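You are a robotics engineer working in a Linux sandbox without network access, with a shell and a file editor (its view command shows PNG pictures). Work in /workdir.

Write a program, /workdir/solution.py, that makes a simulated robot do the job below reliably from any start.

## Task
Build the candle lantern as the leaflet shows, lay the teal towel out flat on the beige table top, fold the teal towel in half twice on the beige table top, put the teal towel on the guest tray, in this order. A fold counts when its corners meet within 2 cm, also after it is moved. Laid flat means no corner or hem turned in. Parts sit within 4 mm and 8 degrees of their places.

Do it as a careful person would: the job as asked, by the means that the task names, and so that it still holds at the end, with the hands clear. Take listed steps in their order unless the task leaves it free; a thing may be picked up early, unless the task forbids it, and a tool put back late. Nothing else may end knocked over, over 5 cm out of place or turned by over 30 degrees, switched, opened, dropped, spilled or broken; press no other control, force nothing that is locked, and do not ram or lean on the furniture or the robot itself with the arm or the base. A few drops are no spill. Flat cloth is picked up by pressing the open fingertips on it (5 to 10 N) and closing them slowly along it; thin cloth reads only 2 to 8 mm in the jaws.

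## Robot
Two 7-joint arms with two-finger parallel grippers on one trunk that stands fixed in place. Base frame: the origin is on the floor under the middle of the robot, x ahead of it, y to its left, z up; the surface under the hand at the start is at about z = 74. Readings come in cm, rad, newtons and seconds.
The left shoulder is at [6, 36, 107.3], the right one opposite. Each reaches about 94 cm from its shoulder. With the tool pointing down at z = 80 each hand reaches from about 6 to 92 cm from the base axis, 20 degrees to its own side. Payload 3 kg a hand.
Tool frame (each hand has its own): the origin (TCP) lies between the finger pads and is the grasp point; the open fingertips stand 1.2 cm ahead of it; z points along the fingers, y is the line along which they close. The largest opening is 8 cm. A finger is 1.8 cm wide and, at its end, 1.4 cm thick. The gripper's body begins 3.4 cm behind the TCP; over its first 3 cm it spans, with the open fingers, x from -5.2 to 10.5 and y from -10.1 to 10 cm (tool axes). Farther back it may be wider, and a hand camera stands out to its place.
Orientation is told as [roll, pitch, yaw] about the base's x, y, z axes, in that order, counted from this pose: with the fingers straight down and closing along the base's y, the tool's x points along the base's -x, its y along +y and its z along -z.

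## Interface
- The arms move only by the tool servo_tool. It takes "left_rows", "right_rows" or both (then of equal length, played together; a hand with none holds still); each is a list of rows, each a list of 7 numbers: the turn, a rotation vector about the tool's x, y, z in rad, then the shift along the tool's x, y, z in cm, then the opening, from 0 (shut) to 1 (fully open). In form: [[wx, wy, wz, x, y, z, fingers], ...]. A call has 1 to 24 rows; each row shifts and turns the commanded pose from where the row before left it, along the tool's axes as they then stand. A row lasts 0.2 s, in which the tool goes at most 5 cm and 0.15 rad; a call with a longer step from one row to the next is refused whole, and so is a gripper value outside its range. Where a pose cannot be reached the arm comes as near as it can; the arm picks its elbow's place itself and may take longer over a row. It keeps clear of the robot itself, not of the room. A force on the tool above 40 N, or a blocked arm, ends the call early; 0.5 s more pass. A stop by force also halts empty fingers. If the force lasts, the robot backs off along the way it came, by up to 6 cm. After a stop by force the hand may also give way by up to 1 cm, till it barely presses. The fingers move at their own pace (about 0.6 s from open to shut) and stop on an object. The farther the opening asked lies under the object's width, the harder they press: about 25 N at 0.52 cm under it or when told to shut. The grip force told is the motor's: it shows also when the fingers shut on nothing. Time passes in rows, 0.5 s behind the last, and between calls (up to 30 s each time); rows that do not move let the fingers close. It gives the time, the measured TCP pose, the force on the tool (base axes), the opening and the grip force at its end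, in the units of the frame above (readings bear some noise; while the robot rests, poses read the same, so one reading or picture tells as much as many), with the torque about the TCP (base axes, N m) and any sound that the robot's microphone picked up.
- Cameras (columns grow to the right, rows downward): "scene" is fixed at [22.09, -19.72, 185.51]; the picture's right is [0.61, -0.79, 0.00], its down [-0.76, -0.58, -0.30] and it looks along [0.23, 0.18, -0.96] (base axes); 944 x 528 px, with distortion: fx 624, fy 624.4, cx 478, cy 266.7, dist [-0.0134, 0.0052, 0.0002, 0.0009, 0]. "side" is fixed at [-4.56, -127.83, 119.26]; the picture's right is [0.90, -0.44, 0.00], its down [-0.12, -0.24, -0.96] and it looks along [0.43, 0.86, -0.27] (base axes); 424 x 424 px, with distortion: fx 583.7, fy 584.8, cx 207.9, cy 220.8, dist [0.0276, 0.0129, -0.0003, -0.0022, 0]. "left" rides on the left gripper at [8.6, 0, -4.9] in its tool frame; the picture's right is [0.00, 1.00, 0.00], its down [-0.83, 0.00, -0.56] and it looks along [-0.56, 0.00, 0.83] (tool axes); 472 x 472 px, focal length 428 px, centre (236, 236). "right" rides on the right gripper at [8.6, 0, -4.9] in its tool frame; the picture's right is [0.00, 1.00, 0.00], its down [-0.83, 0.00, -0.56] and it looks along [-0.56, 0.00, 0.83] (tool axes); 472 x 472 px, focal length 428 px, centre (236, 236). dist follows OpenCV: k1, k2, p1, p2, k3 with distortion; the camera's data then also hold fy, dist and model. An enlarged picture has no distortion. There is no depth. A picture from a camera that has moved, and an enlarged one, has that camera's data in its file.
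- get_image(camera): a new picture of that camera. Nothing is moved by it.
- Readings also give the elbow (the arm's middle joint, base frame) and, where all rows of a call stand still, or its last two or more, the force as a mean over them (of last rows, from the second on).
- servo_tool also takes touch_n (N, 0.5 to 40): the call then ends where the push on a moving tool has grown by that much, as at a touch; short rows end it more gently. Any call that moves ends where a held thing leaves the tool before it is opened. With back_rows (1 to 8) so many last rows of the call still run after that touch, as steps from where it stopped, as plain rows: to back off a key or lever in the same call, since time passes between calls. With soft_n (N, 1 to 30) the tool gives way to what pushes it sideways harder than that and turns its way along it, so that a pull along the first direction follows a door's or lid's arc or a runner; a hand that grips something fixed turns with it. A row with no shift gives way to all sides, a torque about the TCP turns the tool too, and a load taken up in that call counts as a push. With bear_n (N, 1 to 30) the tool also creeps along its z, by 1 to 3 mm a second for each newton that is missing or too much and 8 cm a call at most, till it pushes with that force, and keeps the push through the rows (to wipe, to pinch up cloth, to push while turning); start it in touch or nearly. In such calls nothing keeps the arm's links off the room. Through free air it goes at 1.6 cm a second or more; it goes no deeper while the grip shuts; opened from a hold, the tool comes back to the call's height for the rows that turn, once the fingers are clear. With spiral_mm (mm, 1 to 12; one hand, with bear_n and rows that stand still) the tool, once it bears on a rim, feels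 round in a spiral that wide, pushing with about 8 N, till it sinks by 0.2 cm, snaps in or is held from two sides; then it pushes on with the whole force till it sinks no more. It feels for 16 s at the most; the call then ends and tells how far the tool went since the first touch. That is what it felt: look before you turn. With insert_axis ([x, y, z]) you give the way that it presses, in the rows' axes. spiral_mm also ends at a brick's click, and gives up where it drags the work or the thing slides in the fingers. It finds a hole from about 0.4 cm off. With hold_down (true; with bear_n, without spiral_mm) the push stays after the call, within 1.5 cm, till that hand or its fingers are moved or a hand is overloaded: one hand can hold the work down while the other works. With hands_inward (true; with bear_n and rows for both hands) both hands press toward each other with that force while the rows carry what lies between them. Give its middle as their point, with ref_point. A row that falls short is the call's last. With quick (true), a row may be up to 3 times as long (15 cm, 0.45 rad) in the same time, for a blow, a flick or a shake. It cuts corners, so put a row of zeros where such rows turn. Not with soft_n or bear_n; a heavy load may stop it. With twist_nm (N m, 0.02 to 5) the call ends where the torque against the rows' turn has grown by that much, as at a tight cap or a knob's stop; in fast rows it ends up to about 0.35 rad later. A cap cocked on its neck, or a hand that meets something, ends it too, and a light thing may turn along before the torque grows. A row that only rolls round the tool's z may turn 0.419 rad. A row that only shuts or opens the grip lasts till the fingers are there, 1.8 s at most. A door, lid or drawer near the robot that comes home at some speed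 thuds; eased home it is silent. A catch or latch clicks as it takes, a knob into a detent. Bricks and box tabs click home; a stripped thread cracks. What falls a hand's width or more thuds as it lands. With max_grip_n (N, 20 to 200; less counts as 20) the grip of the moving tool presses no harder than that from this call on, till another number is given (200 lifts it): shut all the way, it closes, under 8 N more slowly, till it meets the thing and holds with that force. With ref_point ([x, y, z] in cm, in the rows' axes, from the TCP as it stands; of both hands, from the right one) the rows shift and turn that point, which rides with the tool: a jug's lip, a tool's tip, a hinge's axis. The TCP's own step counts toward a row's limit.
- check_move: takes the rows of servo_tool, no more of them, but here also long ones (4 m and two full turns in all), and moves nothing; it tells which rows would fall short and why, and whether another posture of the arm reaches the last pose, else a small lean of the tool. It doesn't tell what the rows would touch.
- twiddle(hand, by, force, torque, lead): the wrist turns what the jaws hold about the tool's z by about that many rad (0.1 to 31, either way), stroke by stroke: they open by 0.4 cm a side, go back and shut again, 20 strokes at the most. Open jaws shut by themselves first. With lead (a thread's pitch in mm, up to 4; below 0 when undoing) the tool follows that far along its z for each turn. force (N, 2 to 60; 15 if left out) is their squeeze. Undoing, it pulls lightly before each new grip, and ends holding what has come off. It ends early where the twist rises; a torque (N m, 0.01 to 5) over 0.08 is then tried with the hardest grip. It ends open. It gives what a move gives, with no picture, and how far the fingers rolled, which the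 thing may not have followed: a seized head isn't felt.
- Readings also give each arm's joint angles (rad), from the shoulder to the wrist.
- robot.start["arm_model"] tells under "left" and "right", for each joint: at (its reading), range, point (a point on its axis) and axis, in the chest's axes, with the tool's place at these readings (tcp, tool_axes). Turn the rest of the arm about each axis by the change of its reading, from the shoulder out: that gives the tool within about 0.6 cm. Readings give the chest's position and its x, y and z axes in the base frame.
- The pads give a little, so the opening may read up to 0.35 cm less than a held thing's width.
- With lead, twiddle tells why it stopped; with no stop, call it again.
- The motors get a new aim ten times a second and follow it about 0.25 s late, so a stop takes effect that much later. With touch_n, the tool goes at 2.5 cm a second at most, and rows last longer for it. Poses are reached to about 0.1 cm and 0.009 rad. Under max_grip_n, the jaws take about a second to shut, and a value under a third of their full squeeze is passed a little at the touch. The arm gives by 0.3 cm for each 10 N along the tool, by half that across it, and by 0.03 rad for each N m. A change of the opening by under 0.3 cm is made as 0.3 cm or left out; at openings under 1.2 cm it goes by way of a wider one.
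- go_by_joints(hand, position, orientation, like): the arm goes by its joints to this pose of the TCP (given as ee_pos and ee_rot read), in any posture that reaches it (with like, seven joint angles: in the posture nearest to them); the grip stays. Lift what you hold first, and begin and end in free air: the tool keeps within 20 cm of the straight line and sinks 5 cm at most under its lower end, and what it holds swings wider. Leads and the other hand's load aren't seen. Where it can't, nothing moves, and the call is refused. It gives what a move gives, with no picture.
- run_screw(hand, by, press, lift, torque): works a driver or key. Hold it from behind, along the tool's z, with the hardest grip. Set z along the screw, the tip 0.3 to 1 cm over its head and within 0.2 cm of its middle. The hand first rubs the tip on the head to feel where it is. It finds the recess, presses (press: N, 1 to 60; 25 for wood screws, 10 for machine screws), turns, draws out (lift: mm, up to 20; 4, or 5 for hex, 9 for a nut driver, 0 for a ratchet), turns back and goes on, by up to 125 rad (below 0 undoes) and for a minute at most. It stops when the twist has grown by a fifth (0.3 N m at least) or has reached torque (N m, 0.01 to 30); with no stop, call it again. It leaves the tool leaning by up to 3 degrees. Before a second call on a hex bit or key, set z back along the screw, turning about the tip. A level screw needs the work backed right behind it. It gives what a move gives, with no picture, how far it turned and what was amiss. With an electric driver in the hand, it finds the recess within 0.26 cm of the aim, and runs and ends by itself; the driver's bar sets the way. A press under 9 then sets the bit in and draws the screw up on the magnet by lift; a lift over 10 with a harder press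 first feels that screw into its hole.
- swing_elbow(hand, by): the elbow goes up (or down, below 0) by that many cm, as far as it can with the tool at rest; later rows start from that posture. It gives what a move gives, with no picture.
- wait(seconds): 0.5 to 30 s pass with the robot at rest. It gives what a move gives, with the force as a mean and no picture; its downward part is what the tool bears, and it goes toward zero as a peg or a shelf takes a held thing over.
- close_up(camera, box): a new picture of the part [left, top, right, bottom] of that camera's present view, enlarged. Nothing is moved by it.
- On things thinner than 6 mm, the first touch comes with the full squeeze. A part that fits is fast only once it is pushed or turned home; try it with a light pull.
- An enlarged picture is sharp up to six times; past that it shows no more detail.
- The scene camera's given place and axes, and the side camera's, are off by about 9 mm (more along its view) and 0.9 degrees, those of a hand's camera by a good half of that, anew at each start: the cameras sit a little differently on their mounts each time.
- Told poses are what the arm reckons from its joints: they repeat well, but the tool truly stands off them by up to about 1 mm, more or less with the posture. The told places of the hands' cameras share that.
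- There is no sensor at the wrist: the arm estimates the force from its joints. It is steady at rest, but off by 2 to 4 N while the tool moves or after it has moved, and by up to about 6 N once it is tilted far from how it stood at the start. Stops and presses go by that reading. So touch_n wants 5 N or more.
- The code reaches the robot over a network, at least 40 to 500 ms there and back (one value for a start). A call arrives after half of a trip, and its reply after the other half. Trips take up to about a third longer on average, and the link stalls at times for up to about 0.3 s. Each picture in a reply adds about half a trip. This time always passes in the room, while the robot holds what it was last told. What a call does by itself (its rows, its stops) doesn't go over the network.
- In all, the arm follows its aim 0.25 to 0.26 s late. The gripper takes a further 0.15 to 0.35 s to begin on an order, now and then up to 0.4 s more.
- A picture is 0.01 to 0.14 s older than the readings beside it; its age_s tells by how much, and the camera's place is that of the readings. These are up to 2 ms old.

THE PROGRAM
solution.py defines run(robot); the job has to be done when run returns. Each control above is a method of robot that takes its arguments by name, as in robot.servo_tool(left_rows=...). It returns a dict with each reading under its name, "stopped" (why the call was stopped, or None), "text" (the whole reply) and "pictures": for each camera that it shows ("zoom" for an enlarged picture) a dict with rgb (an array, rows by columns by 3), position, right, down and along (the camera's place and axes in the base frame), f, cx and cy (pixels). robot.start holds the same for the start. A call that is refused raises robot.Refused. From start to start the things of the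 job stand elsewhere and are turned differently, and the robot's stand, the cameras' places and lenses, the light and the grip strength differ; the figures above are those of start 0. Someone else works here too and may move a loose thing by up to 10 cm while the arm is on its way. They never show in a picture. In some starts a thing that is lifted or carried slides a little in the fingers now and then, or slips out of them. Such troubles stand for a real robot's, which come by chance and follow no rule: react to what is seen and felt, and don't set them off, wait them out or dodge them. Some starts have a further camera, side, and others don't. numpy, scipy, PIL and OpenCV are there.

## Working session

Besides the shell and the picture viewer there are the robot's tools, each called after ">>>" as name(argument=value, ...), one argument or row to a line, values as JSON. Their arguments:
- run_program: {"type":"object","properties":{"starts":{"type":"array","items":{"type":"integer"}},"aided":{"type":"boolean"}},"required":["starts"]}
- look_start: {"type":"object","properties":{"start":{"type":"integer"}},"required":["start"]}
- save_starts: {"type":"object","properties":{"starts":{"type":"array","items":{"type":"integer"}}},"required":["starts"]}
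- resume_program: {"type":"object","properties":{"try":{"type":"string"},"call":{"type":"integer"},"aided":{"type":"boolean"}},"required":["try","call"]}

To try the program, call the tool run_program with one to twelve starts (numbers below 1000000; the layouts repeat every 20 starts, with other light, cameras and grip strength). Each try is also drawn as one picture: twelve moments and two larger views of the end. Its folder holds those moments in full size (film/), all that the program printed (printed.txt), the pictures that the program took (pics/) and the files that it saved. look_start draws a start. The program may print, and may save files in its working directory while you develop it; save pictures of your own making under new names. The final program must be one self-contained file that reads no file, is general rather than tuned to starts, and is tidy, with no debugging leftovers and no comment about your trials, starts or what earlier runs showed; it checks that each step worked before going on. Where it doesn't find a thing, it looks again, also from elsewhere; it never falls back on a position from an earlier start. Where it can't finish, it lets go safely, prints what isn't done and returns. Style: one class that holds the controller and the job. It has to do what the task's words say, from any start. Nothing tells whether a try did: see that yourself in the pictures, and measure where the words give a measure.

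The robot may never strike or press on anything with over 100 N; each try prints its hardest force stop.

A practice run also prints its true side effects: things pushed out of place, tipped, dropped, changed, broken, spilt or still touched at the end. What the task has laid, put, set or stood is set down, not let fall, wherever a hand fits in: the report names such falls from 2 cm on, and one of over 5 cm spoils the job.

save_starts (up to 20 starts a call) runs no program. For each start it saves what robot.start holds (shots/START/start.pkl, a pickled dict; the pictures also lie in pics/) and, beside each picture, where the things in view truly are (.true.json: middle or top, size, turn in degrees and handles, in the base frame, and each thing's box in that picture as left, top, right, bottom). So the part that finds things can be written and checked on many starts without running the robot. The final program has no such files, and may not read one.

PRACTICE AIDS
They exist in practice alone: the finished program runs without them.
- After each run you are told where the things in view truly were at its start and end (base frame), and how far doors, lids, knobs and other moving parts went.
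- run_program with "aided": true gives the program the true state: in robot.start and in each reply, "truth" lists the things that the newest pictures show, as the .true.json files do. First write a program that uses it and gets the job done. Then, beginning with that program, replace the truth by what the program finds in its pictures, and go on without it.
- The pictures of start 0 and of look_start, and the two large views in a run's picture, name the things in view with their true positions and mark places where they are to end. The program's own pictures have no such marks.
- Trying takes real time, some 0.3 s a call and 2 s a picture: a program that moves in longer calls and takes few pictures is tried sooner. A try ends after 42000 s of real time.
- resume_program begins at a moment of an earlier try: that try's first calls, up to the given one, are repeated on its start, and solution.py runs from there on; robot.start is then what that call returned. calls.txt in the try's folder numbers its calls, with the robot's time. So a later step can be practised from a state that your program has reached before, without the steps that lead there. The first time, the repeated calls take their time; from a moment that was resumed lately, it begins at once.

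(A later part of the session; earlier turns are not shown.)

```bash
cd /workdir && sed -n 1,420p src/main.py
```

```text
"""Builds the candle lantern, lays the teal towel flat, folds it twice and puts it on the guest tray.

Lengths are in cm and angles in rad, in the robot's base frame. Things are found with the two hand
cameras. A step that goes wrong raises RuntimeError; the job then looks again and repeats the step.
"""
import itertools
import math
from types import SimpleNamespace as Record

import cv2
import numpy as np
from scipy import ndimage
from scipy.optimize import least_squares
from scipy.spatial.transform import Rotation

HANDS = ("left", "right")
SIDE = {"left": 1, "right": -1}
OTHER = {"left": "right", "right": "left"}
OPEN = 8.0
TABLE = 74.0
CELL = 0.2                                      # grid of the maps of the table
GRID_X, GRID_Y = np.arange(14, 104, CELL), np.arange(-76, 76, CELL)

# In the leaflet's order. Heights count from the part's foot, but seat and lip (the highest thing
# that the foot must pass on its way in) count from the table. clarity is the least score of its rim.
PARTS = {
    "cup": Record(radii=(2.9, 2.65), height=2.2, grip=2.3, seat=0.6, lip=1.6, clarity=0.5),
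    "candle": Record(radii=(1.85,), height=5.2, grip=4.2, seat=1.0, lip=2.8, clarity=0.52),
    "chimney": Record(radii=(2.6, 2.37), height=8.4, grip=6.6, seat=0.95, lip=6.5, clarity=0.45),
}
POCKET = Record(radii=(2.975,), height=1.55)
TRAY = Record(length=35.0, width=22.0, height=2.2, floor=0.6, pocket=13.5, bay=-3.5, bay_size=(26.5, 20.6))
LEAFLET = Record(width=42.0, height=26.5, depth=19.3, lean=0.49)
TOWEL = Record(length=44.6, width=29.5, thick=0.55)
TUNE = Record(psi=-0.15, near=0.6, far=-0.1, margin=4.6, end=5.0, apex=10.4, gape=3.2, extra=1.0, drift=0.0, ease=1.0, drop=0.0, bear=10, roll=0.0)


def vec(*values):
    return np.array(values, float)


def unit(v):
    return v / (np.linalg.norm(v) + 1e-9)


def across(v):
    return vec(-v[1], v[0])


def heading(v):
    return math.atan2(v[1], v[0])


def wrap(angle):
    return (angle + math.pi) % (2 * math.pi) - math.pi


def above(xy, height):
    return vec(xy[0], xy[1], TABLE + height)


def attitude(yaw=0.0, pitch=0.0, roll=0.0):
    """The tool's axes, as columns, for an orientation as the robot tells it."""
    return Rotation.from_euler("xyz", [roll, pitch, yaw]).as_matrix() @ np.diag([-1.0, 1.0, -1.0])


def tilted(axes, way, angle):
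    """The axes turned so that the wrist leans by that angle toward a level direction."""
    return Rotation.from_rotvec(angle * vec(*across(way), 0)).as_matrix() @ axes


def on_tips(point, axes, opening=None):
    """The pose that has the middle of the fingertips at a point."""
    return point - 1.2 * axes[:, 2], axes, opening


def yaw_of(axes):
    return wrap(heading(axes[:, 1]) - math.pi / 2)


def lattice(*ranges):
    return np.stack(np.meshgrid(*ranges, indexing="ij"), -1).reshape(-1, len(ranges))


def largest(mask):
    labels, count = ndimage.label(mask)
    return labels == 1 + np.argmax(np.bincount(labels.ravel())[1:]) if count else mask


def cells(mask):
    return np.argwhere(mask) * CELL + (GRID_X[0], GRID_Y[0])


def rectangle(points):
    """The smallest rectangle round the points: its middle, length, width and long axis."""
    middle, (length, width), angle = cv2.minAreaRect(points.astype(np.float32))
    axis = vec(math.cos(math.radians(angle)), math.sin(math.radians(angle)))
    if length < width:
        length, width, axis = width, length, across(axis)
    return Record(middle=vec(*middle), length=length + CELL, width=width + CELL, axis=axis)


# Points on the open fingers, and on the gripper's body, camera and wrist, in tool axes.
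FINGERS = lattice([-0.9, 0.9], [-5.4, 5.4], [1.2, -1])
HULL = np.vstack([
    lattice(np.linspace(-5.2, 4, 5), np.linspace(-10.2, 10.2, 9), [-3.4, -7, -11]),
    lattice(np.linspace(6, 11, 3), [-3.5, 0, 3.5], [-3.4, -7, -11]),
    lattice([-7, 0, 7], [-7, 0, 7], [-16, -22, -28]),
])


class Job:
    def __init__(self, robot):
        self.robot = robot
        self.state = {}
        self.pose = {}
        self.opening = dict.fromkeys(HANDS, OPEN)
        self.mount = {hand: np.zeros(6) for hand in HANDS}    # how far each camera sits off its told place
        self.wood = {}                                        # the table's colour in each camera
        self.places = {}                                      # where the foot of each lantern part is
        self.last_seen = {}
        self.held = dict.fromkeys(HANDS)
        self.tray = self.pocket = self.leaflet = self.heap = None
        self.near = self.wall = None                          # the table's near and left edges
        self.note(robot.start)

    # ------------------------------------------------------------------ moving

    def note(self, reply):
        self.state.update(reply)
        for hand in HANDS:
            roll, pitch, yaw = self.state[hand + "_ee_rot"]
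            self.pose[hand] = (vec(*self.state[hand + "_ee_pos"]), attitude(yaw, pitch, roll))

    def at(self, hand):
        return self.pose[hand][0]

    def gap(self, hand):
        return self.state[hand + "_finger_gap"]

    def play(self, steps, **options):
        """Plays each hand's list of (position, axes, opening), a row each; returns why it stopped."""
        count = len(next(iter(steps.values())))
        before = dict(self.pose)
        for first in range(0, count, 24):
            rows = {}
            for hand, poses in steps.items():
                rows[hand + "_rows"] = []
                for position, axes, opening in poses[first:first + 24]:
                    old_position, old_axes = before[hand]
                    turn = Rotation.from_matrix(old_axes.T @ axes).as_rotvec()
                    shift = old_axes.T @ (position - old_position)
                    rows[hand + "_rows"].append([*turn.tolist(), *shift.tolist(), float(opening / OPEN)])
                    before[hand], self.opening[hand] = (position, axes), opening
            reply = self.robot.servo_tool(**rows, **options)
            self.note(reply)
            if reply["stopped"]:
                return reply["stopped"]
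        return None

    def move(self, paths, speed=4.6, **options):
        """Takes each hand through its waypoints (position, axes, opening); what is left out stays.

        speed is in cm a row. With touch_n it returns whether the hand touched something.
        """
        if "left" in paths and self.wall and self.state["left_elbow"][1] > max(39, self.wall - 15):
            self.raise_elbow()
        keys = [{hand: (*self.pose[hand], self.opening[hand]) for hand in paths}]
        for index in range(max(map(len, paths.values()))):
            key = {}
            for hand, path in paths.items():
                given = path[index] if index < len(path) else ()
                key[hand] = tuple(old if new is None else new
                                  for old, new in itertools.zip_longest(keys[-1][hand], given))
            keys.append(key)
        spans = [max(max(np.linalg.norm(b[hand][0] - a[hand][0]) / speed,
                         Rotation.from_matrix(a[hand][1].T @ b[hand][1]).magnitude() / 0.14, 1e-3)
                     for hand in paths) for a, b in zip(keys, keys[1:])]
        marks = np.r_[0, np.cumsum(spans)]
        weights = np.ones(math.ceil(marks[-1] + 1))
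        weights[[0, -1]] = 0.5
        steps = {hand: [] for hand in paths}
        for mark in np.cumsum(weights) / weights.sum() * marks[-1]:
            index = int(np.clip(np.searchsorted(marks, mark) - 1, 0, len(spans) - 1))
            share = (mark - marks[index]) / spans[index]
            for hand in paths:
                (start, axes, _), (end, end_axes, opening) = keys[index][hand], keys[index + 1][hand]
                turn = Rotation.from_rotvec(Rotation.from_matrix(axes.T @ end_axes).as_rotvec() * share)
                steps[hand].append((start + (end - start) * share, axes @ turn.as_matrix(), opening))
        stopped = self.play(steps, **options)
        if stopped and "as was asked" not in stopped:
            raise RuntimeError(stopped)
        return bool(stopped)

    def raise_elbow(self):
        """Brings the left elbow back over its shoulder, away from the wall."""
        try:
            self.note(self.robot.swing_elbow(hand="left", by=15))
        except self.robot.Refused:
            pass

    def rise(self, hands, by, speed=3.0):
        self.move({hand: [(self.at(hand) + (0, 0, by),)] for hand in hands}, speed)

    def travel(self, goals, height=20.0):
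        """Takes each hand to its (position, axes, opening), going up before it goes across."""
        self.move({hand: [(above(self.at(hand), max(self.at(hand)[2] - TABLE, min(height, goal[0][2] - TABLE))),), goal]
                   for hand, goal in goals.items()})

    def fingers(self, hands, openings, **options):
        return self.play({hand: [(*self.pose[hand], opening) for opening in openings] for hand in hands}, **options)

    def park(self, hand):
        """Lifts a hand out of the way and gives its arm a plain posture, the elbow over the shoulder."""
        home = vec(58, min(self.wall - 15, 42) if hand == "left" else -38, TABLE + 44)
        if hand == "left" and self.at(hand)[0] < 46:
            self.travel({hand: (vec(54, self.at(hand)[1] + 4, max(self.at(hand)[2], TABLE + 18)),)}, 13)
        if np.linalg.norm(self.at(hand) - home) > 2:
            self.travel({hand: (home, attitude(), OPEN)})
        if abs(self.state[hand + "_joint angles"][2]) > 0.3:
            swing = -SIDE[hand] * heading(home[:2] - (6, 36 * SIDE[hand]))
            try:
                self.note(self.robot.go_by_joints(hand=hand, position=home.tolist(), orientation=[0, 0, 0],
                                                  like=[swing, -0.1, 0, 2.1, 0, 1.1, swing]))
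            except self.robot.Refused:
                pass

    @staticmethod
    def strain(hand, position, axes):
        """How far a pose lies outside what the arm reaches with ease; 0 inside."""
        shoulder, forward = vec(6, 36 * SIDE[hand], 107.3), axes[:, 2]
        arm = position - 20.7 * forward - shoulder
        reach = np.linalg.norm(arm - 8.8 * unit(arm - (arm @ forward) * forward))
        roll = wrap(SIDE[hand] * (yaw_of(axes) - heading(arm)) + 0.8)
        return max(0, 23 - reach, reach - 70.5, -SIDE[hand] * position[1] - 23) + 10 * max(0, abs(roll) - 2.6)

    def room(self, position, axes, ignore=None):
        """The least distance between the open gripper at a pose and the things round it."""
        points = position + np.vstack([FINGERS, HULL]) @ axes.T
        xy, height = points[:, :2], points[:, 2] - TABLE
        gaps = [height[len(FINGERS):] + 0.5, self.wall - points[:, 1],
                np.maximum(np.linalg.norm(xy - self.pocket[:2], axis=1) - 4, height - 10)]
        for name, foot in self.places.items():
            if name != ignore:
                gaps.append(np.maximum(np.linalg.norm(xy - foot[:2], axis=1) - PARTS[name].radii[0] - 0.7,
                                       points[:, 2] - foot[2] - PARTS[name].height + 0.7))
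        along, side = np.abs((xy - self.tray.middle) @ np.c_[self.tray.axis, across(self.tray.axis)]).T
        gaps.append(np.max([along - TRAY.length / 2, side - TRAY.width / 2, height - TRAY.height + 0.7], 0))
        depth, side = ((xy - self.leaflet.foot) @ np.c_[self.leaflet.back, across(self.leaflet.back)]).T
        gaps.append(np.max([np.abs(side) - LEAFLET.width / 2, depth - LEAFLET.depth, height - LEAFLET.height,
                            height * math.sin(LEAFLET.lean) - depth * math.cos(LEAFLET.lean)], 0))
        return min(map(np.min, gaps))

    def stance(self, hand, position, yaws, pitches=(0, 0.15, -0.15, 0.3, 0.45), ignore=None):
        """The best axes for working at a position; yaws maps each allowed yaw to what it costs."""
        choices = []
        for (yaw, cost), pitch in itertools.product(yaws.items(), pitches):
            axes = attitude(yaw, pitch)
            room = self.room(position, axes, ignore)
            fault = self.strain(hand, position, axes) + 10 * max(0, 0.8 - room)
            cost += 2 * (abs(pitch) + fault + max(0, 2 - room))
            choices.append(Record(cost=cost, fault=fault, axes=axes, yaw=yaw, pitch=pitch))
        return min(choices, key=lambda choice: choice.cost)

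    @staticmethod
    def viewpoint(target, height, pitch, yaw=0.0):
        """The open hand's pose from which its camera, so high over a point, has that point in the middle."""
        axes = attitude(yaw, pitch)
        sight = axes @ (-0.561, 0, 0.828)
        return target + sight * height / sight[2] - axes @ (8.6, 0, -4.9), axes, OPEN

    def overlook(self, hand, spot, height, pitch):
        """A viewpoint over a spot on the table; a lower and more slanting one where the arm needs it."""
        poses = [self.viewpoint(above(spot, 0), height - 20 * less, pitch - less) for less in np.arange(0, 0.55, 0.1)]
        for position, _, _ in poses:
            position[1] = SIDE[hand] * max(SIDE[hand] * position[1], -14)
        return min(poses, key=lambda pose: self.strain(hand, pose[0] + (2, 0, 1), pose[1]))

    # ------------------------------------------------------------------ seeing

    def look(self, hand):
        """A picture with its colour gradients, its colours relative to the wood, and where no finger is."""
        picture = self.robot.get_image(camera=hand)["pictures"][hand]
        rgb = picture["rgb"].astype(np.float32)
        red, green, blue = cv2.split(np.log(cv2.GaussianBlur(rgb, (0, 0), 0.9) + 8))
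        tint = np.dstack([red - green, blue - green, green])
        if hand not in self.wood:
            self.wood[hand] = np.median(tint[(tint[..., 0] > 0.05) & (tint[..., 1] < -0.2)
                                             & (green >= np.median(green))], 0)
        smooth = np.log(cv2.GaussianBlur(rgb, (0, 0), 1.2) + 20)
        free = np.ones(green.shape, np.float32)
        slot = int(max(0, 18 * self.gap(hand) - 25))
        free[355:, :236 - slot] = free[355:, 236 + slot:] = 0
        return Record(hand=hand, picture=picture, tint=tint - self.wood[hand], free=free,
                      slopes=[cv2.Sobel(smooth, -1, dx, 1 - dx, scale=0.125) for dx in (1, 0)])

    def in_camera(self, view, points, mount=None):
        """Points of the base frame in the camera's own axes."""
        mount = self.mount[view.hand] if mount is None else mount
        axes = np.array([view.picture[name] for name in ("right", "down", "along")], float)
        origin = view.picture["position"] + mount[:3] @ axes
        return (points - origin) @ (Rotation.from_rotvec(mount[3:]).as_matrix() @ axes).T

    def pixels(self, view, points):
        local = self.in_camera(view, points)
        centre = view.picture["cx"], view.picture["cy"]
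        return (view.picture["f"] * local[..., :2] / np.maximum(local[..., 2:], 1) + centre).astype(np.float32)

    def chart(self, view, height):
        """A view as a map of the level plane at that height: three layers of colour, and where it saw."""
        pixels = self.pixels(view, lattice(GRID_X, GRID_Y, [TABLE + height])).reshape(len(GRID_X), -1, 2)
        seen = cv2.remap(view.free, pixels, None, cv2.INTER_LINEAR) > 0.99
        return *cv2.split(cv2.remap(view.tint, pixels, None, cv2.INTER_LINEAR)), seen

    def ring_scores(self, view, radii, centres, angles):
        """How clearly the view shows level circles of these radii round each centre, from 0 to 1."""
        spokes = np.c_[np.cos(angles), np.sin(angles), 0 * angles]
        ring = np.vstack([radius * spokes for radius in radii])
        tangents = np.cross((0, 0, 0.02), ring)
        scores = []
        for batch in np.array_split(centres, 1 + len(centres) // 5000):
            pixels = self.pixels(view, batch[:, None] + ring)
            way = self.pixels(view, batch[:, None] + ring + tangents) - pixels
            way /= np.linalg.norm(way, axis=-1, keepdims=True) + 1e-9
            slope_u, slope_v = (cv2.remap(slope, pixels, None, cv2.INTER_LINEAR) for slope in view.slopes)
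            edge = np.maximum(0, np.linalg.norm(slope_u * way[..., 1:] - slope_v * way[..., :1], axis=-1)
                              - np.linalg.norm(slope_u * way[..., :1] + slope_v * way[..., 1:], axis=-1))
            scores.append((edge / (edge + 0.025)).mean(1))
        return np.concatenate(scores)

    def fit_ring(self, view, radii, guess, span, depth=0.0, angles=np.linspace(0, 2 * math.pi, 48, endpoint=False)):
        """The centre of the best ring within span of a guess (and depth along the sight), and its score."""
        step = 0.1
        for _ in range(3):
            ways = np.array([(1, 0, 0), (0, 1, 0), 3 * unit(guess - view.picture["position"])])
            counts = [round(size / step) for size in (span, span, depth / 3)]
            centres = guess + step * lattice(*(np.arange(-count, count + 1) for count in counts)) @ ways
            scores = self.ring_scores(view, radii, centres, angles)
            guess, span, depth, step = centres[scores.argmax()], step, min(depth, 3 * step), step / 3
        return guess, scores.max()

    def calibrate(self, hand, radii, centre, views):
        """Finds how the camera sits on its mount from views of one ring at a known height."""
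        sightings = []
        for view in views:
            seen, score = self.fit_ring(view, radii, centre, 2.2, 3.0)
            if score > 0.4:
                sightings.append((view, self.in_camera(view, seen)))

        def misfit(unknowns):
            parts = [unknowns[:3] / (0.4, 0.4, 0.8), unknowns[3:6] / 0.006]
            for view, seen in sightings:
                local = self.in_camera(view, vec(*unknowns[6:], centre[2]), unknowns[:6])
                parts.append((local[:2] - seen[:2] * local[2] / seen[2]) / (0.01 + 0.001 * seen[2]))
                parts.append([(local[2] - seen[2]) / (0.05 + 0.0006 * seen[2] ** 2)])
            return np.concatenate(parts)

        if len(sightings) < 3:
            return False
        fit = least_squares(misfit, np.r_[np.zeros(6), centre[:2]], x_scale=[1, 1, 1, 0.02, 0.02, 0.02, 1, 1])
        if np.abs(fit.fun).max() > 5:
            return False
        self.mount[hand] = fit.x[:6]
        return True

    def views_from(self, hand, poses):
        for pose in poses:
            self.travel({hand: pose})
            yield self.look(hand)

    def find_tray(self):
        """Finds the dark tray and the pocket at its far end; returns the view that showed them."""
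        spots = [(55, -40), (50, -50), (62, -30), (48, -25), (66, -48)]
        if self.tray:
            spots.insert(0, self.tray.middle)
        for view in self.views_from("right", [self.overlook("right", spot, 55, 0.3) for spot in spots]):
            red, blue, light, seen = self.chart(view, TRAY.height)
            dark = ndimage.binary_closing(seen & (red + blue > 0.13) & (red > 0) & (light < -0.35), iterations=2)
            dark = largest(ndimage.binary_opening(ndimage.binary_fill_holes(dark), iterations=3))
            if not dark.any():
                continue
            tray = rectangle(cells(dark))
            if abs(tray.length - TRAY.length) < 2.5 and abs(tray.width - TRAY.width) < 2.5:
                tray.axis *= np.sign(tray.axis[0])
                self.tray = tray
                self.pocket = above(tray.middle + TRAY.pocket * tray.axis, POCKET.height)
                return view
        raise RuntimeError("the tray was not found")

    def find_edges(self, views):
        """Finds the table's near and left edges, where the wood gives way to grey."""
        greys = []
        for view in views:
            red, blue, _, seen = self.chart(view, 0)
            greys.append(np.ma.masked_array(blue - red, ~seen))
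        grey = np.ma.mean(np.ma.stack(greys), 0)

        def edge(band, axis, places, outward):
            profile = np.where(band.count(axis) > 25, np.ma.median(band, axis).filled(0), np.nan)
            shown = ~np.isnan(profile)
            wood = largest(ndimage.binary_closing(shown & (np.nan_to_num(profile) < 0.09), iterations=3))
            return outward * np.max(outward * places[wood])

        self.near = edge(grey[:, GRID_Y > self.tray.middle[1] + 15], 1, GRID_X, -1)
        self.wall = edge(grey[(GRID_X > self.near + 2) & (GRID_X < self.near + 32)], 0, GRID_Y, 1)

    def find_leaflet(self, views, least):
        """Finds the foot of the standing leaflet: a line with wood before it and paper behind it."""
        votes = 0
        for view in views:
            red, blue, _, seen = self.chart(view, 0)
            paper = (blue - red > 0.3) & (red + blue / 2 > -0.12)
            votes = votes + seen * (1.0 * paper - (np.abs(blue - red) < 0.12))
        votes = np.sign(votes).astype(np.float32)[::2, ::2]
        offsets = lattice(*[np.arange(-65, 66) * 2 * CELL] * 2)
        best = (0, None, None)
        for angle in np.radians(np.arange(-30, 31, 1.5)):
            back = vec(math.cos(angle), math.sin(angle))
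            depth, side = offsets @ back, np.abs(offsets @ across(back)) - LEAFLET.width / 2
            inside = (depth > 0) & (depth < 2) & (side < 0)
```

```bash
cd /workdir && sed -n 420,800p src/main.py
```

```text
            inside = (depth > 0) & (depth < 2) & (side < 0)
            kernel = (2.0 * inside - ((np.abs(depth) < 2) & (side < 3))).reshape(131, 131)
            scores = cv2.filter2D(votes, -1, kernel / np.abs(kernel).sum(), borderType=cv2.BORDER_CONSTANT)
            row, column = np.unravel_index(scores.argmax(), scores.shape)
            if scores.max() > best[0]:
                best = scores.max(), vec(GRID_X[2 * row], GRID_Y[2 * column]), back
        if best[0] > least:
            self.leaflet = Record(foot=best[1], back=best[2])

    def find_parts(self, names, views):
        """Finds standing parts by their rims, which agree between the views only at the right height."""
        ground = lattice(np.arange(self.near + 1, self.near + 58, 0.3), np.arange(-62, self.wall, 0.3))
        shape = (len(np.unique(ground[:, 0])), -1)
        angles = np.linspace(0, 2 * math.pi, 20, endpoint=False)
        depth, side = ((ground - self.leaflet.foot) @ np.c_[self.leaflet.back, across(self.leaflet.back)]).T
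        barred = (np.linalg.norm(ground - self.pocket[:2], axis=1) < 5) | ((depth > -1) & (np.abs(side) < LEAFLET.width / 2))
        found = {}
        for name in names:
            part = PARTS[name]
            centres = np.c_[ground, np.full(len(ground), TABLE + part.height)]
            total, count = np.zeros(len(ground)), np.zeros(len(ground))
            for view in views:
                inner = ndimage.minimum_filter(view.free, 41, mode="constant")
                column, row = np.clip(self.pixels(view, centres), 0, len(inner) - 1).astype(int).T
                seen = inner[row, column] > 0
                if seen.any():
                    scores = np.zeros(len(ground))
                    scores[seen] = self.ring_scores(view, part.radii[:1], centres[seen], angles)
                    scores[cv2.blur(view.tint[..., 0], (15, 15))[row, column] < -0.27] /= 2    # the towel's weave
                    total += seen * np.log(ndimage.maximum_filter(scores.reshape(shape), 3).ravel() + 0.02)
                    count += seen
            scores = np.exp((total + math.log(0.4)) / (count + 1))
            scores[(count < 2) | barred] = 0
            for other, foot in {**self.places, **found}.items():
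                if other in found or other not in names:
                    scores[np.linalg.norm(ground - foot[:2], axis=1) < 4] = 0
            if scores.max() > part.clarity:
                found[name] = above(ground[scores.argmax()], 0)
        self.places.update(found)
        return found

    def part_views(self):
        """Views of the left part of the table, where the lantern's parts are laid out."""
        left = min(self.wall - 22, 43)
        spots = [(20, left - 14), (20, left), (32, left - 3), (32, left - 17)]
        return list(self.views_from("left", [self.overlook("left", (self.near + x, y), 52, 0.45) for x, y in spots]))

    def survey(self):
        """Finds the tray, the table's edges, the leaflet and the parts, and calibrates both cameras."""
        self.travel({"left": self.viewpoint(above((46, 28), 0), 56, 0.5)})
        far_view = self.find_tray()
        self.find_edges([self.look("left")])
        views = self.part_views()
        self.find_edges(views)
        for shift, least in ((0, 0.6), (8, 0.55), (-8, 0.45)):
            spot = self.near + 34 + shift, self.tray.middle[1] + 26
            views += self.views_from("right", [self.overlook("right", spot, 52, 0.3)])
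            self.find_leaflet(views, least)
            if self.leaflet:
                break
        else:
            raise RuntimeError("the leaflet was not found")
        self.find_parts(list(PARTS), views[:4])
        for _ in range(3):
            poses = [self.viewpoint(self.pocket, *stance)
                     for stance in ((19, 0.4, 0), (10, 0, 0), (13, 0, 1.3), (18, 0, 0.2), (13, 0, -1.5))]
            poses = [pose for pose in poses if self.strain("right", *pose[:2]) < 1]
            if self.calibrate("right", POCKET.radii, self.pocket, [far_view, *self.views_from("right", poses)]):
                break
            far_view = self.find_tray()
        else:
            raise RuntimeError("the tray's pocket was not found")
        self.find_tray()
        self.park("right")
        for name in sorted(self.places, key=lambda name: np.linalg.norm(self.places[name][:2] - (55, 25))):
            rim = self.places[name] + (0, 0, PARTS[name].height)
            poses = [self.viewpoint(rim, 20, *stance) for stance in ((0.2, -1.0), (0.2, 0), (0.2, 1.0), (0, 0.5))]
            poses = [pose for pose in poses if self.strain("left", *pose[:2]) < 1 and self.room(*pose[:2]) > 2]
            if len(poses) > 2 and self.calibrate("left", PARTS[name].radii, rim, list(self.views_from("left", poses[:3]))):
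                break

    def find_towel(self, view, height=0.4):
        """The towel's outline in a view: its points, area and rectangle, and its tips, sharpest first."""
        red, blue, _, seen = self.chart(view, height)
        mask = ndimage.binary_opening(seen & (red + blue / 2 < -0.15) & (red < -0.2))
        mask = largest(ndimage.binary_fill_holes(ndimage.binary_closing(mask, iterations=2)))
        points = cells(mask)
        if len(points) * CELL ** 2 < 15:
            return None
        disc = cv2.getStructuringElement(cv2.MORPH_ELLIPSE, (25, 25)).astype(np.float32)
        angles = 360 * cv2.filter2D((mask | ~seen).astype(np.float32), -1, disc / disc.sum())
        rim = mask & ~ndimage.binary_erosion(mask) & (angles < max(155, angles[mask].min() + 10))
        tips = []
        for angle, point in sorted(zip(angles[rim], cells(rim)), key=lambda pair: pair[0]):
            if all(np.linalg.norm(point - tip.point) > 2.6 for tip in tips):
                inward = unit(points[np.linalg.norm(points - point, axis=1) < 4.5].mean(0) - point)
                tips.append(Record(point=point, inward=inward, angle=float(angle)))
        return Record(points=points, area=len(points) * CELL ** 2, tips=tips, box=rectangle(points), view=view,
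                      whole=not (ndimage.binary_dilation(mask, iterations=3) & ~seen).any())

    def hem_score(self, view, start, end):
        """The share of the way between two points along which the view shows an unbroken hem."""
        shares, offsets = lattice(np.linspace(0.08, 0.92, 50), np.arange(-2.5, 2.55, 0.1)).T
        points = start + np.outer(shares, end - start) + np.outer(offsets, unit(across(end - start)))
        pixels = self.pixels(view, np.c_[points, np.full(len(points), TABLE + 0.8)]).reshape(50, -1, 2)
        strip = cv2.remap(view.tint, pixels, None, cv2.INTER_LINEAR)
        steps = np.linalg.norm(ndimage.gaussian_filter(strip, (0.8, 1, 0), order=(0, 1, 0)), axis=2)
        best = np.zeros(steps.shape[1])
        for row in np.clip(steps / 0.02 - 0.5, 0, 1):
            best = ndimage.maximum_filter1d(best, 5) + row
        return best.max() / len(steps)

    # ------------------------------------------------------------------ the lantern

    def sight_ring(self, hand, radii, guess, axes):
        """Hovers over a ring and measures its centre, always from the same place in the tool's axes."""
        for _ in range(3):
            self.travel({hand: (guess - axes @ (2.5, 0, 13), axes)})
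            view = self.look(hand)
            centre, score = self.fit_ring(view, radii, guess, 2.0)
            if score < 0.45:
                return None, view
            if np.linalg.norm(centre - guess) < 0.8:
                break
            guess = centre
        return centre, view

    def foot_offset(self, view, name):
        """How far along the tool's x a held part's foot stands, by the arc that faces the camera."""
        part, (position, axes) = PARTS[name], self.pose[view.hand]
        angles = heading(axes[:, 0]) + np.linspace(-1.15, 1.15, 48)
        foot, score = self.fit_ring(view, part.radii[:1], position - (0, 0, part.grip), 0.9, angles=angles)
        return (foot - position)[:2] @ axes[:2, 0] if score > 0.4 else None

    def search(self, name):
        """Looks for a part that is not where it was: round that place, then all over the table."""
        sweeps = [("left", [(self.near + x, self.wall - y) for x in (10, 24, 36) for y in (22, 38)]),
                  ("right", [(self.near + x, self.tray.middle[1] + y) for y in (44, 22, 2) for x in (10, 24, 36)])]
        if name in self.last_seen:
            spot = self.last_seen.pop(name)[:2]
            spot[1] = min(spot[1], self.wall - 20)
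            sweeps.insert(0, ("left" if spot[1] > 5 else "right", spot + [(0, -6), (0, 5), (9, 0)]))
        for hand, spots in sweeps:
            self.park(OTHER[hand])
            poses = [self.overlook(hand, (max(x, 40), y), 50, 0.45 if x > 36 else 0.7) for x, y in spots]
            if self.find_parts([name], list(self.views_from(hand, poses))):
                return
        raise RuntimeError(f"the {name} was not found standing")

    def part_stance(self, hand, name, foot, pitches):
        yaws = {yaw: 0.4 * abs(yaw) for yaw in np.arange(-1.8, 1.81, 0.2)}
        return self.stance(hand, foot + (0, 0, PARTS[name].grip), yaws, pitches, ignore=name)

    def pick(self, hand, name):
        """Takes a part by its sides and lifts it gently. It looks twice on the way down."""
        part, foot = PARTS[name], self.places[name]
        stance = self.part_stance(hand, name, foot, (0, 0.15, 0.3, 0.45, -0.15) if hand == "left" else (0,))
        self.opening[hand] = OPEN
        rim, _ = self.sight_ring(hand, part.radii, foot + (0, 0, part.height), stance.axes)
        if rim is not None:
            self.move({hand: [(rim + (0, 0, 6),), (rim + (0, 0, 3),)]}, 3)
            nearer, score = self.fit_ring(self.look(hand), part.radii, rim, 1.0)
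        if rim is None or score < 0.4 or np.linalg.norm(nearer - rim) > 0.6:
            self.last_seen[name] = self.places.pop(name)
            raise RuntimeError(f"the {name} is no longer where it was")
        self.places[name] = foot = rim - (0, 0, part.height)
        grip = foot + (0, 0, part.grip)
        if self.move({hand: [(grip,)]}, 0.5, touch_n=9) and self.at(hand)[2] > grip[2] + 0.4:
            raise RuntimeError(f"the fingers met something on the way down to the {name}")
        self.fingers([hand], [0])
        if not -0.6 < self.gap(hand) - 2 * part.radii[0] < 0.3:
            raise RuntimeError(f"the fingers missed the {name}")
        self.held[hand] = name
        expected = (foot - self.at(hand))[:2] @ self.pose[hand][1][:2, 0]
        seen = self.foot_offset(self.look(hand), name) if hand == "right" else None
        self.rise([hand], 8, 1.0)
        del self.places[name]
        return Record(pitch=stance.pitch, bias=seen - expected if seen is not None and abs(seen - expected) < 0.35 else 0)

    def free_spot(self, hands):
        """A place on the table, away from the other things, that these hands reach."""
        def freedom(xy):
            gaps = [np.linalg.norm(xy - foot[:2]) - 9 for foot in self.places.values()]
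            gaps.append(np.linalg.norm(self.heap - xy, axis=1).min() - 5)
            gaps += [4 - 2 * self.strain(hand, above(xy, height), attitude()) for hand in hands for height in (3, 20)]
            return min(gaps) - 0.02 * np.linalg.norm(xy - self.at(hands[0])[:2]) - 0.2 * max(0, xy[1] - 14)

        spots = lattice(self.near + np.arange(7, 29, 2), np.arange(self.tray.middle[1] + 20, self.wall - 14, 2))
        return above(max(spots, key=freedom), 0)

    def set_down(self, hand, foot, pitch=0.0):
        name = self.held[hand]
        grip = foot + (0, 0, PARTS[name].grip)
        axes = self.part_stance(hand, name, foot, (pitch,)).axes
        self.travel({hand: (grip + (0, 0, 9), axes)})
        self.move({hand: [(grip + (0, 0, 1.5),)]}, 3)
        self.move({hand: [(grip - (0, 0, 0.6),)]}, 0.3, touch_n=6)
        self.fingers([hand], [OPEN])
        self.held[hand], self.places[name] = None, foot
        self.rise([hand], 12)

    def insert(self, name, bias):
        """Lowers the held part into its seat, lets go once it is home, and checks how it stands."""
        part, cup = PARTS[name], PARTS["cup"]
        radii, height = (POCKET.radii, POCKET.height) if name == "cup" else (cup.radii, cup.seat + cup.height)
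        axes = attitude()
        self.travel({"right": (above(self.pocket[:2] - 14 * self.tray.axis + (0, 15), part.grip + 9), axes)})
        for _ in range(4):
            target, view = self.sight_ring("right", radii, above(self.pocket, height), axes)
            if target is None:
                raise RuntimeError(f"the seat of the {name} is no longer where it was")
            self.pocket = above(target, POCKET.height)
            offset = self.foot_offset(view, name)
            if offset is None or abs(offset - bias) > 0.7:
                raise RuntimeError(f"the {name} has slid in the fingers")
            home = above(target - (offset - bias) * axes[:, 0], part.seat + part.grip)
            self.move({"right": [(above(home, part.lip + part.grip + 3),), (above(home, part.lip + part.grip + 1),)]}, 2.5)
            self.move({"right": [(home - (0, 0, 0.5),)]}, 0.4, touch_n=6)
            if 0.35 < self.at("right")[2] - home[2] < 2.3:
                self.fingers(["right"], [0, 0], bear_n=8, spiral_mm=3)
            if abs(self.at("right")[2] - home[2]) < 0.35:
                break
            self.rise(["right"], part.lip + 1, 1.5)
        else:
            raise RuntimeError(f"the {name} does not go into its seat")
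        self.fingers(["right"], [OPEN])
        self.held["right"], self.places[name] = None, above(target, part.seat)
        self.move({"right": [(above(self.at("right"), part.seat + part.height + 3),)]}, 2)
        if not self.seated(name):
            raise RuntimeError(f"the {name} does not stand in its seat")
        del self.places[name]

    def seated(self, name):
        part = PARTS[name]
        rim, _ = self.sight_ring("right", part.radii, above(self.pocket, part.seat + part.height), attitude())
        return rim is not None and np.linalg.norm((rim - self.pocket)[:2]) < 0.55

    def build_lantern(self):
        self.survey()
        self.heap = self.look_at_towel().points[::20]
        for name in PARTS:
            for _ in range(6):
                try:
                    if name not in self.places:
                        self.search(name)
                    if self.strain("right", self.places[name] + (3, 3, 20), attitude()) > 0:
                        self.park("right")
                        pitch = self.pick("left", name).pitch
                        self.set_down("left", self.free_spot(HANDS), pitch)
                    self.park("left")
                    self.insert(name, self.pick("right", name).bias)
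                    break
                except RuntimeError as trouble:
                    print(f"Setback: {trouble}")
                    self.let_go()
                    self.park("left")
                    self.find_tray()
            else:
                raise RuntimeError(f"the {name} could not be put in its place")

    # ------------------------------------------------------------------ handling cloth

    @property
    def bench(self):
        """The free stretch of table between the tray, the leaflet and the robot."""
        right = self.tray.middle[1] + (np.abs(self.tray.axis) @ (TRAY.width, TRAY.length)) / 2
        ends = [self.leaflet.foot + side * LEAFLET.width / 2 * across(self.leaflet.back) for side in (-1, 1)]
        return Record(near=max(self.near + 1.3, 25.5), far=min(end[0] for end in ends), middle=max(0, right + 29.5))

    def look_at_towel(self, spot=None, height=58):
        """Looks for the towel with the right hand, moving on till it sees all of it."""
        self.park("left")
        middle = vec(max(self.near + 16.5, 42), self.bench.middle)
        spots = [middle if spot is None else spot, middle + (8, -25), middle + (8, 15), self.tray.middle]
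        towel = None
        for _ in range(4):
            self.travel({"right": self.overlook("right", spots.pop(0) + (0.11 * height, 0), height, 0.4)})
            towel = self.find_towel(self.look("right")) or towel
            if towel and towel.whole:
                break
            if towel:
                spots.insert(0, towel.box.middle)
                height = 60
        if not towel:
            raise RuntimeError("the towel was not found")
        return towel

    def pinch(self, grips, opening, layers=1, start=5.3, outward=None, under=0, lift=(0, 0, 2)):
        """Presses the open fingertips on the cloth and closes them slowly along it; grips maps each hand
        to a spot and its axes. Returns the hands that came up empty.

        With outward, the spot is that of the inner fingertip, which stays there while the outer one
        comes from beyond the hem. That one is set so much lower that it takes the given number of
        layers and passes over those under them.
        """
        def pose(hand, gap, height):
            spot, axes = grips[hand]
            point = above(spot, height)
            if outward is not None:
                sign = np.sign(axes[:2, 1] @ outward)
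                slant = min(0.25, 0.3 * layers / gap) if layers > 1 else 0.08
                axes = tilted(axes, sign * axes[:2, 1], TUNE.drop / 5 if under else slant)
                point += sign * axes[:, 1] * gap / 2
            return on_tips(point, axes, gap)

        self.move({hand: [pose(hand, opening, start + 3), pose(hand, opening, start)] for hand in grips}, 3)
        if any(np.linalg.norm(self.at(hand) - pose(hand, opening, start)[0]) > 1 for hand in grips):
            raise RuntimeError("the towel lies out of reach")
        resting = np.mean([self.state[hand + "_wrist_force"][2] for hand in grips])
        lowest = 0.3 * (layers + under) + (0.1 if outward is None else -0.2)
        self.move({hand: [pose(hand, opening, lowest)] for hand in grips}, 0.5, touch_n=8)
        gaps = [opening] * 2 + list(np.arange(opening, 0.7 + 0.45 * layers, -0.36))
        while gaps:
            steps = {}
            for hand in grips:
                height = self.at(hand)[2] - pose(hand, gaps[0], 0)[0][2]
                steps[hand] = [pose(hand, gap, height) for gap in gaps] + [(*pose(hand, gaps[-1] - 0.4, height)[:2], 0)] * 2
            if not self.play(steps, bear_n=(TUNE.bear if under else 10) + float(np.clip(resting - 0.5, -1.5, 2.5))):
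                break
            gaps = [gap for gap in gaps[1:] if gap < max(map(self.gap, grips)) - 0.1]
        else:
            self.fingers(grips, [0, 0])
        for hand in grips:
            self.held[hand] = "towel"
        goals = {hand: [(self.at(hand) + lift,)] for hand in grips}
        try:
            self.move(goals, 1.5)
        except RuntimeError:
            self.move(goals, 1.5)
        missed = [hand for hand in grips if self.gap(hand) < 0.15]
        for hand in missed:
            self.held[hand] = None
        return missed

    def check_hold(self, hands, least=0.1):
        if any(self.gap(hand) < least for hand in hands):
            raise RuntimeError("the towel slipped out of the fingers")

    def release(self, hands, opening=4.0, still=None):
        """Opens the fingers slowly; with still, the finger that lies that way stays where it is."""
        steps = {}
        for hand in hands:
            position, axes = self.pose[hand]
            shift = 0 if still is None else -axes[:, 1] * np.sign(axes[:2, 1] @ still) / 2
            steps[hand] = [(position + shift * (gap - self.gap(hand)) + (0, 0, 0.03 * row), axes, gap)
                           for row, gap in enumerate(np.linspace(self.gap(hand) + 0.8, opening, 7), 1)]
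            self.held[hand] = None
        self.play(steps)

    def turn_out(self, way, opening):
        """Lets go of a hem that has curled back, and sweeps it over with the trailing fingers."""
        self.release(HANDS, opening, way)
        sweep = ((opening / 2 + 0.5, 0.1), (opening / 2 + 3.7, 2.3), (opening / 2 + 3.7, 8))
        self.move({hand: [(self.at(hand) + (*(ahead * way), up), tilted(self.pose[hand][1], -way, 0.1)) for ahead, up in sweep]
                   for hand in HANDS}, 2)

    # ------------------------------------------------------------------ laying the towel flat

    def tip_grip(self, hand, tip, closing, inset=3.2, turn=0.0):
        """Where and how to pinch a tip, the fingers closing about along the given direction."""
        xy = tip.point + inset * tip.inward
        yaws = {}
        for flip, (skew, cost) in itertools.product((-1, 1), ((0, 0), (-0.4, 1), (0.4, 1), (-0.8, 2), (0.8, 2), (1.57, 3))):
            yaw = wrap(heading(closing) + flip * math.pi / 2 + skew)
            later = SIDE[hand] * wrap(yaw + turn)
            yaws[yaw] = cost + 0.5 * abs(later + 0.6) + 3 * max(0, later - 1.4, -2.2 - later)
        stance = self.stance(hand, above(xy, 1.6), yaws)
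        stance.xy = xy
        return stance

    def take_tip(self, hand, tip, crosswise=False):
        """Pinches a tip of the towel after a closer look; returns the way the cloth ran from it."""
        for attempt in range(4):
            grip = self.tip_grip(hand, tip, across(tip.inward) if crosswise else tip.inward)
            self.travel({hand: (above(tip.point + 2 * tip.inward, 16), grip.axes, OPEN)})
            towel = self.find_towel(self.look(hand))
            tips = [seen for seen in (towel.tips if towel else []) if np.linalg.norm(seen.point - tip.point) < 4 + attempt]
            if tips:
                tip = min(tips, key=lambda seen: np.linalg.norm(seen.point - tip.point) + seen.angle / 30)
            elif not towel or np.linalg.norm(towel.points - tip.point - 3 * tip.inward, axis=1).min() > 1:
                break
```

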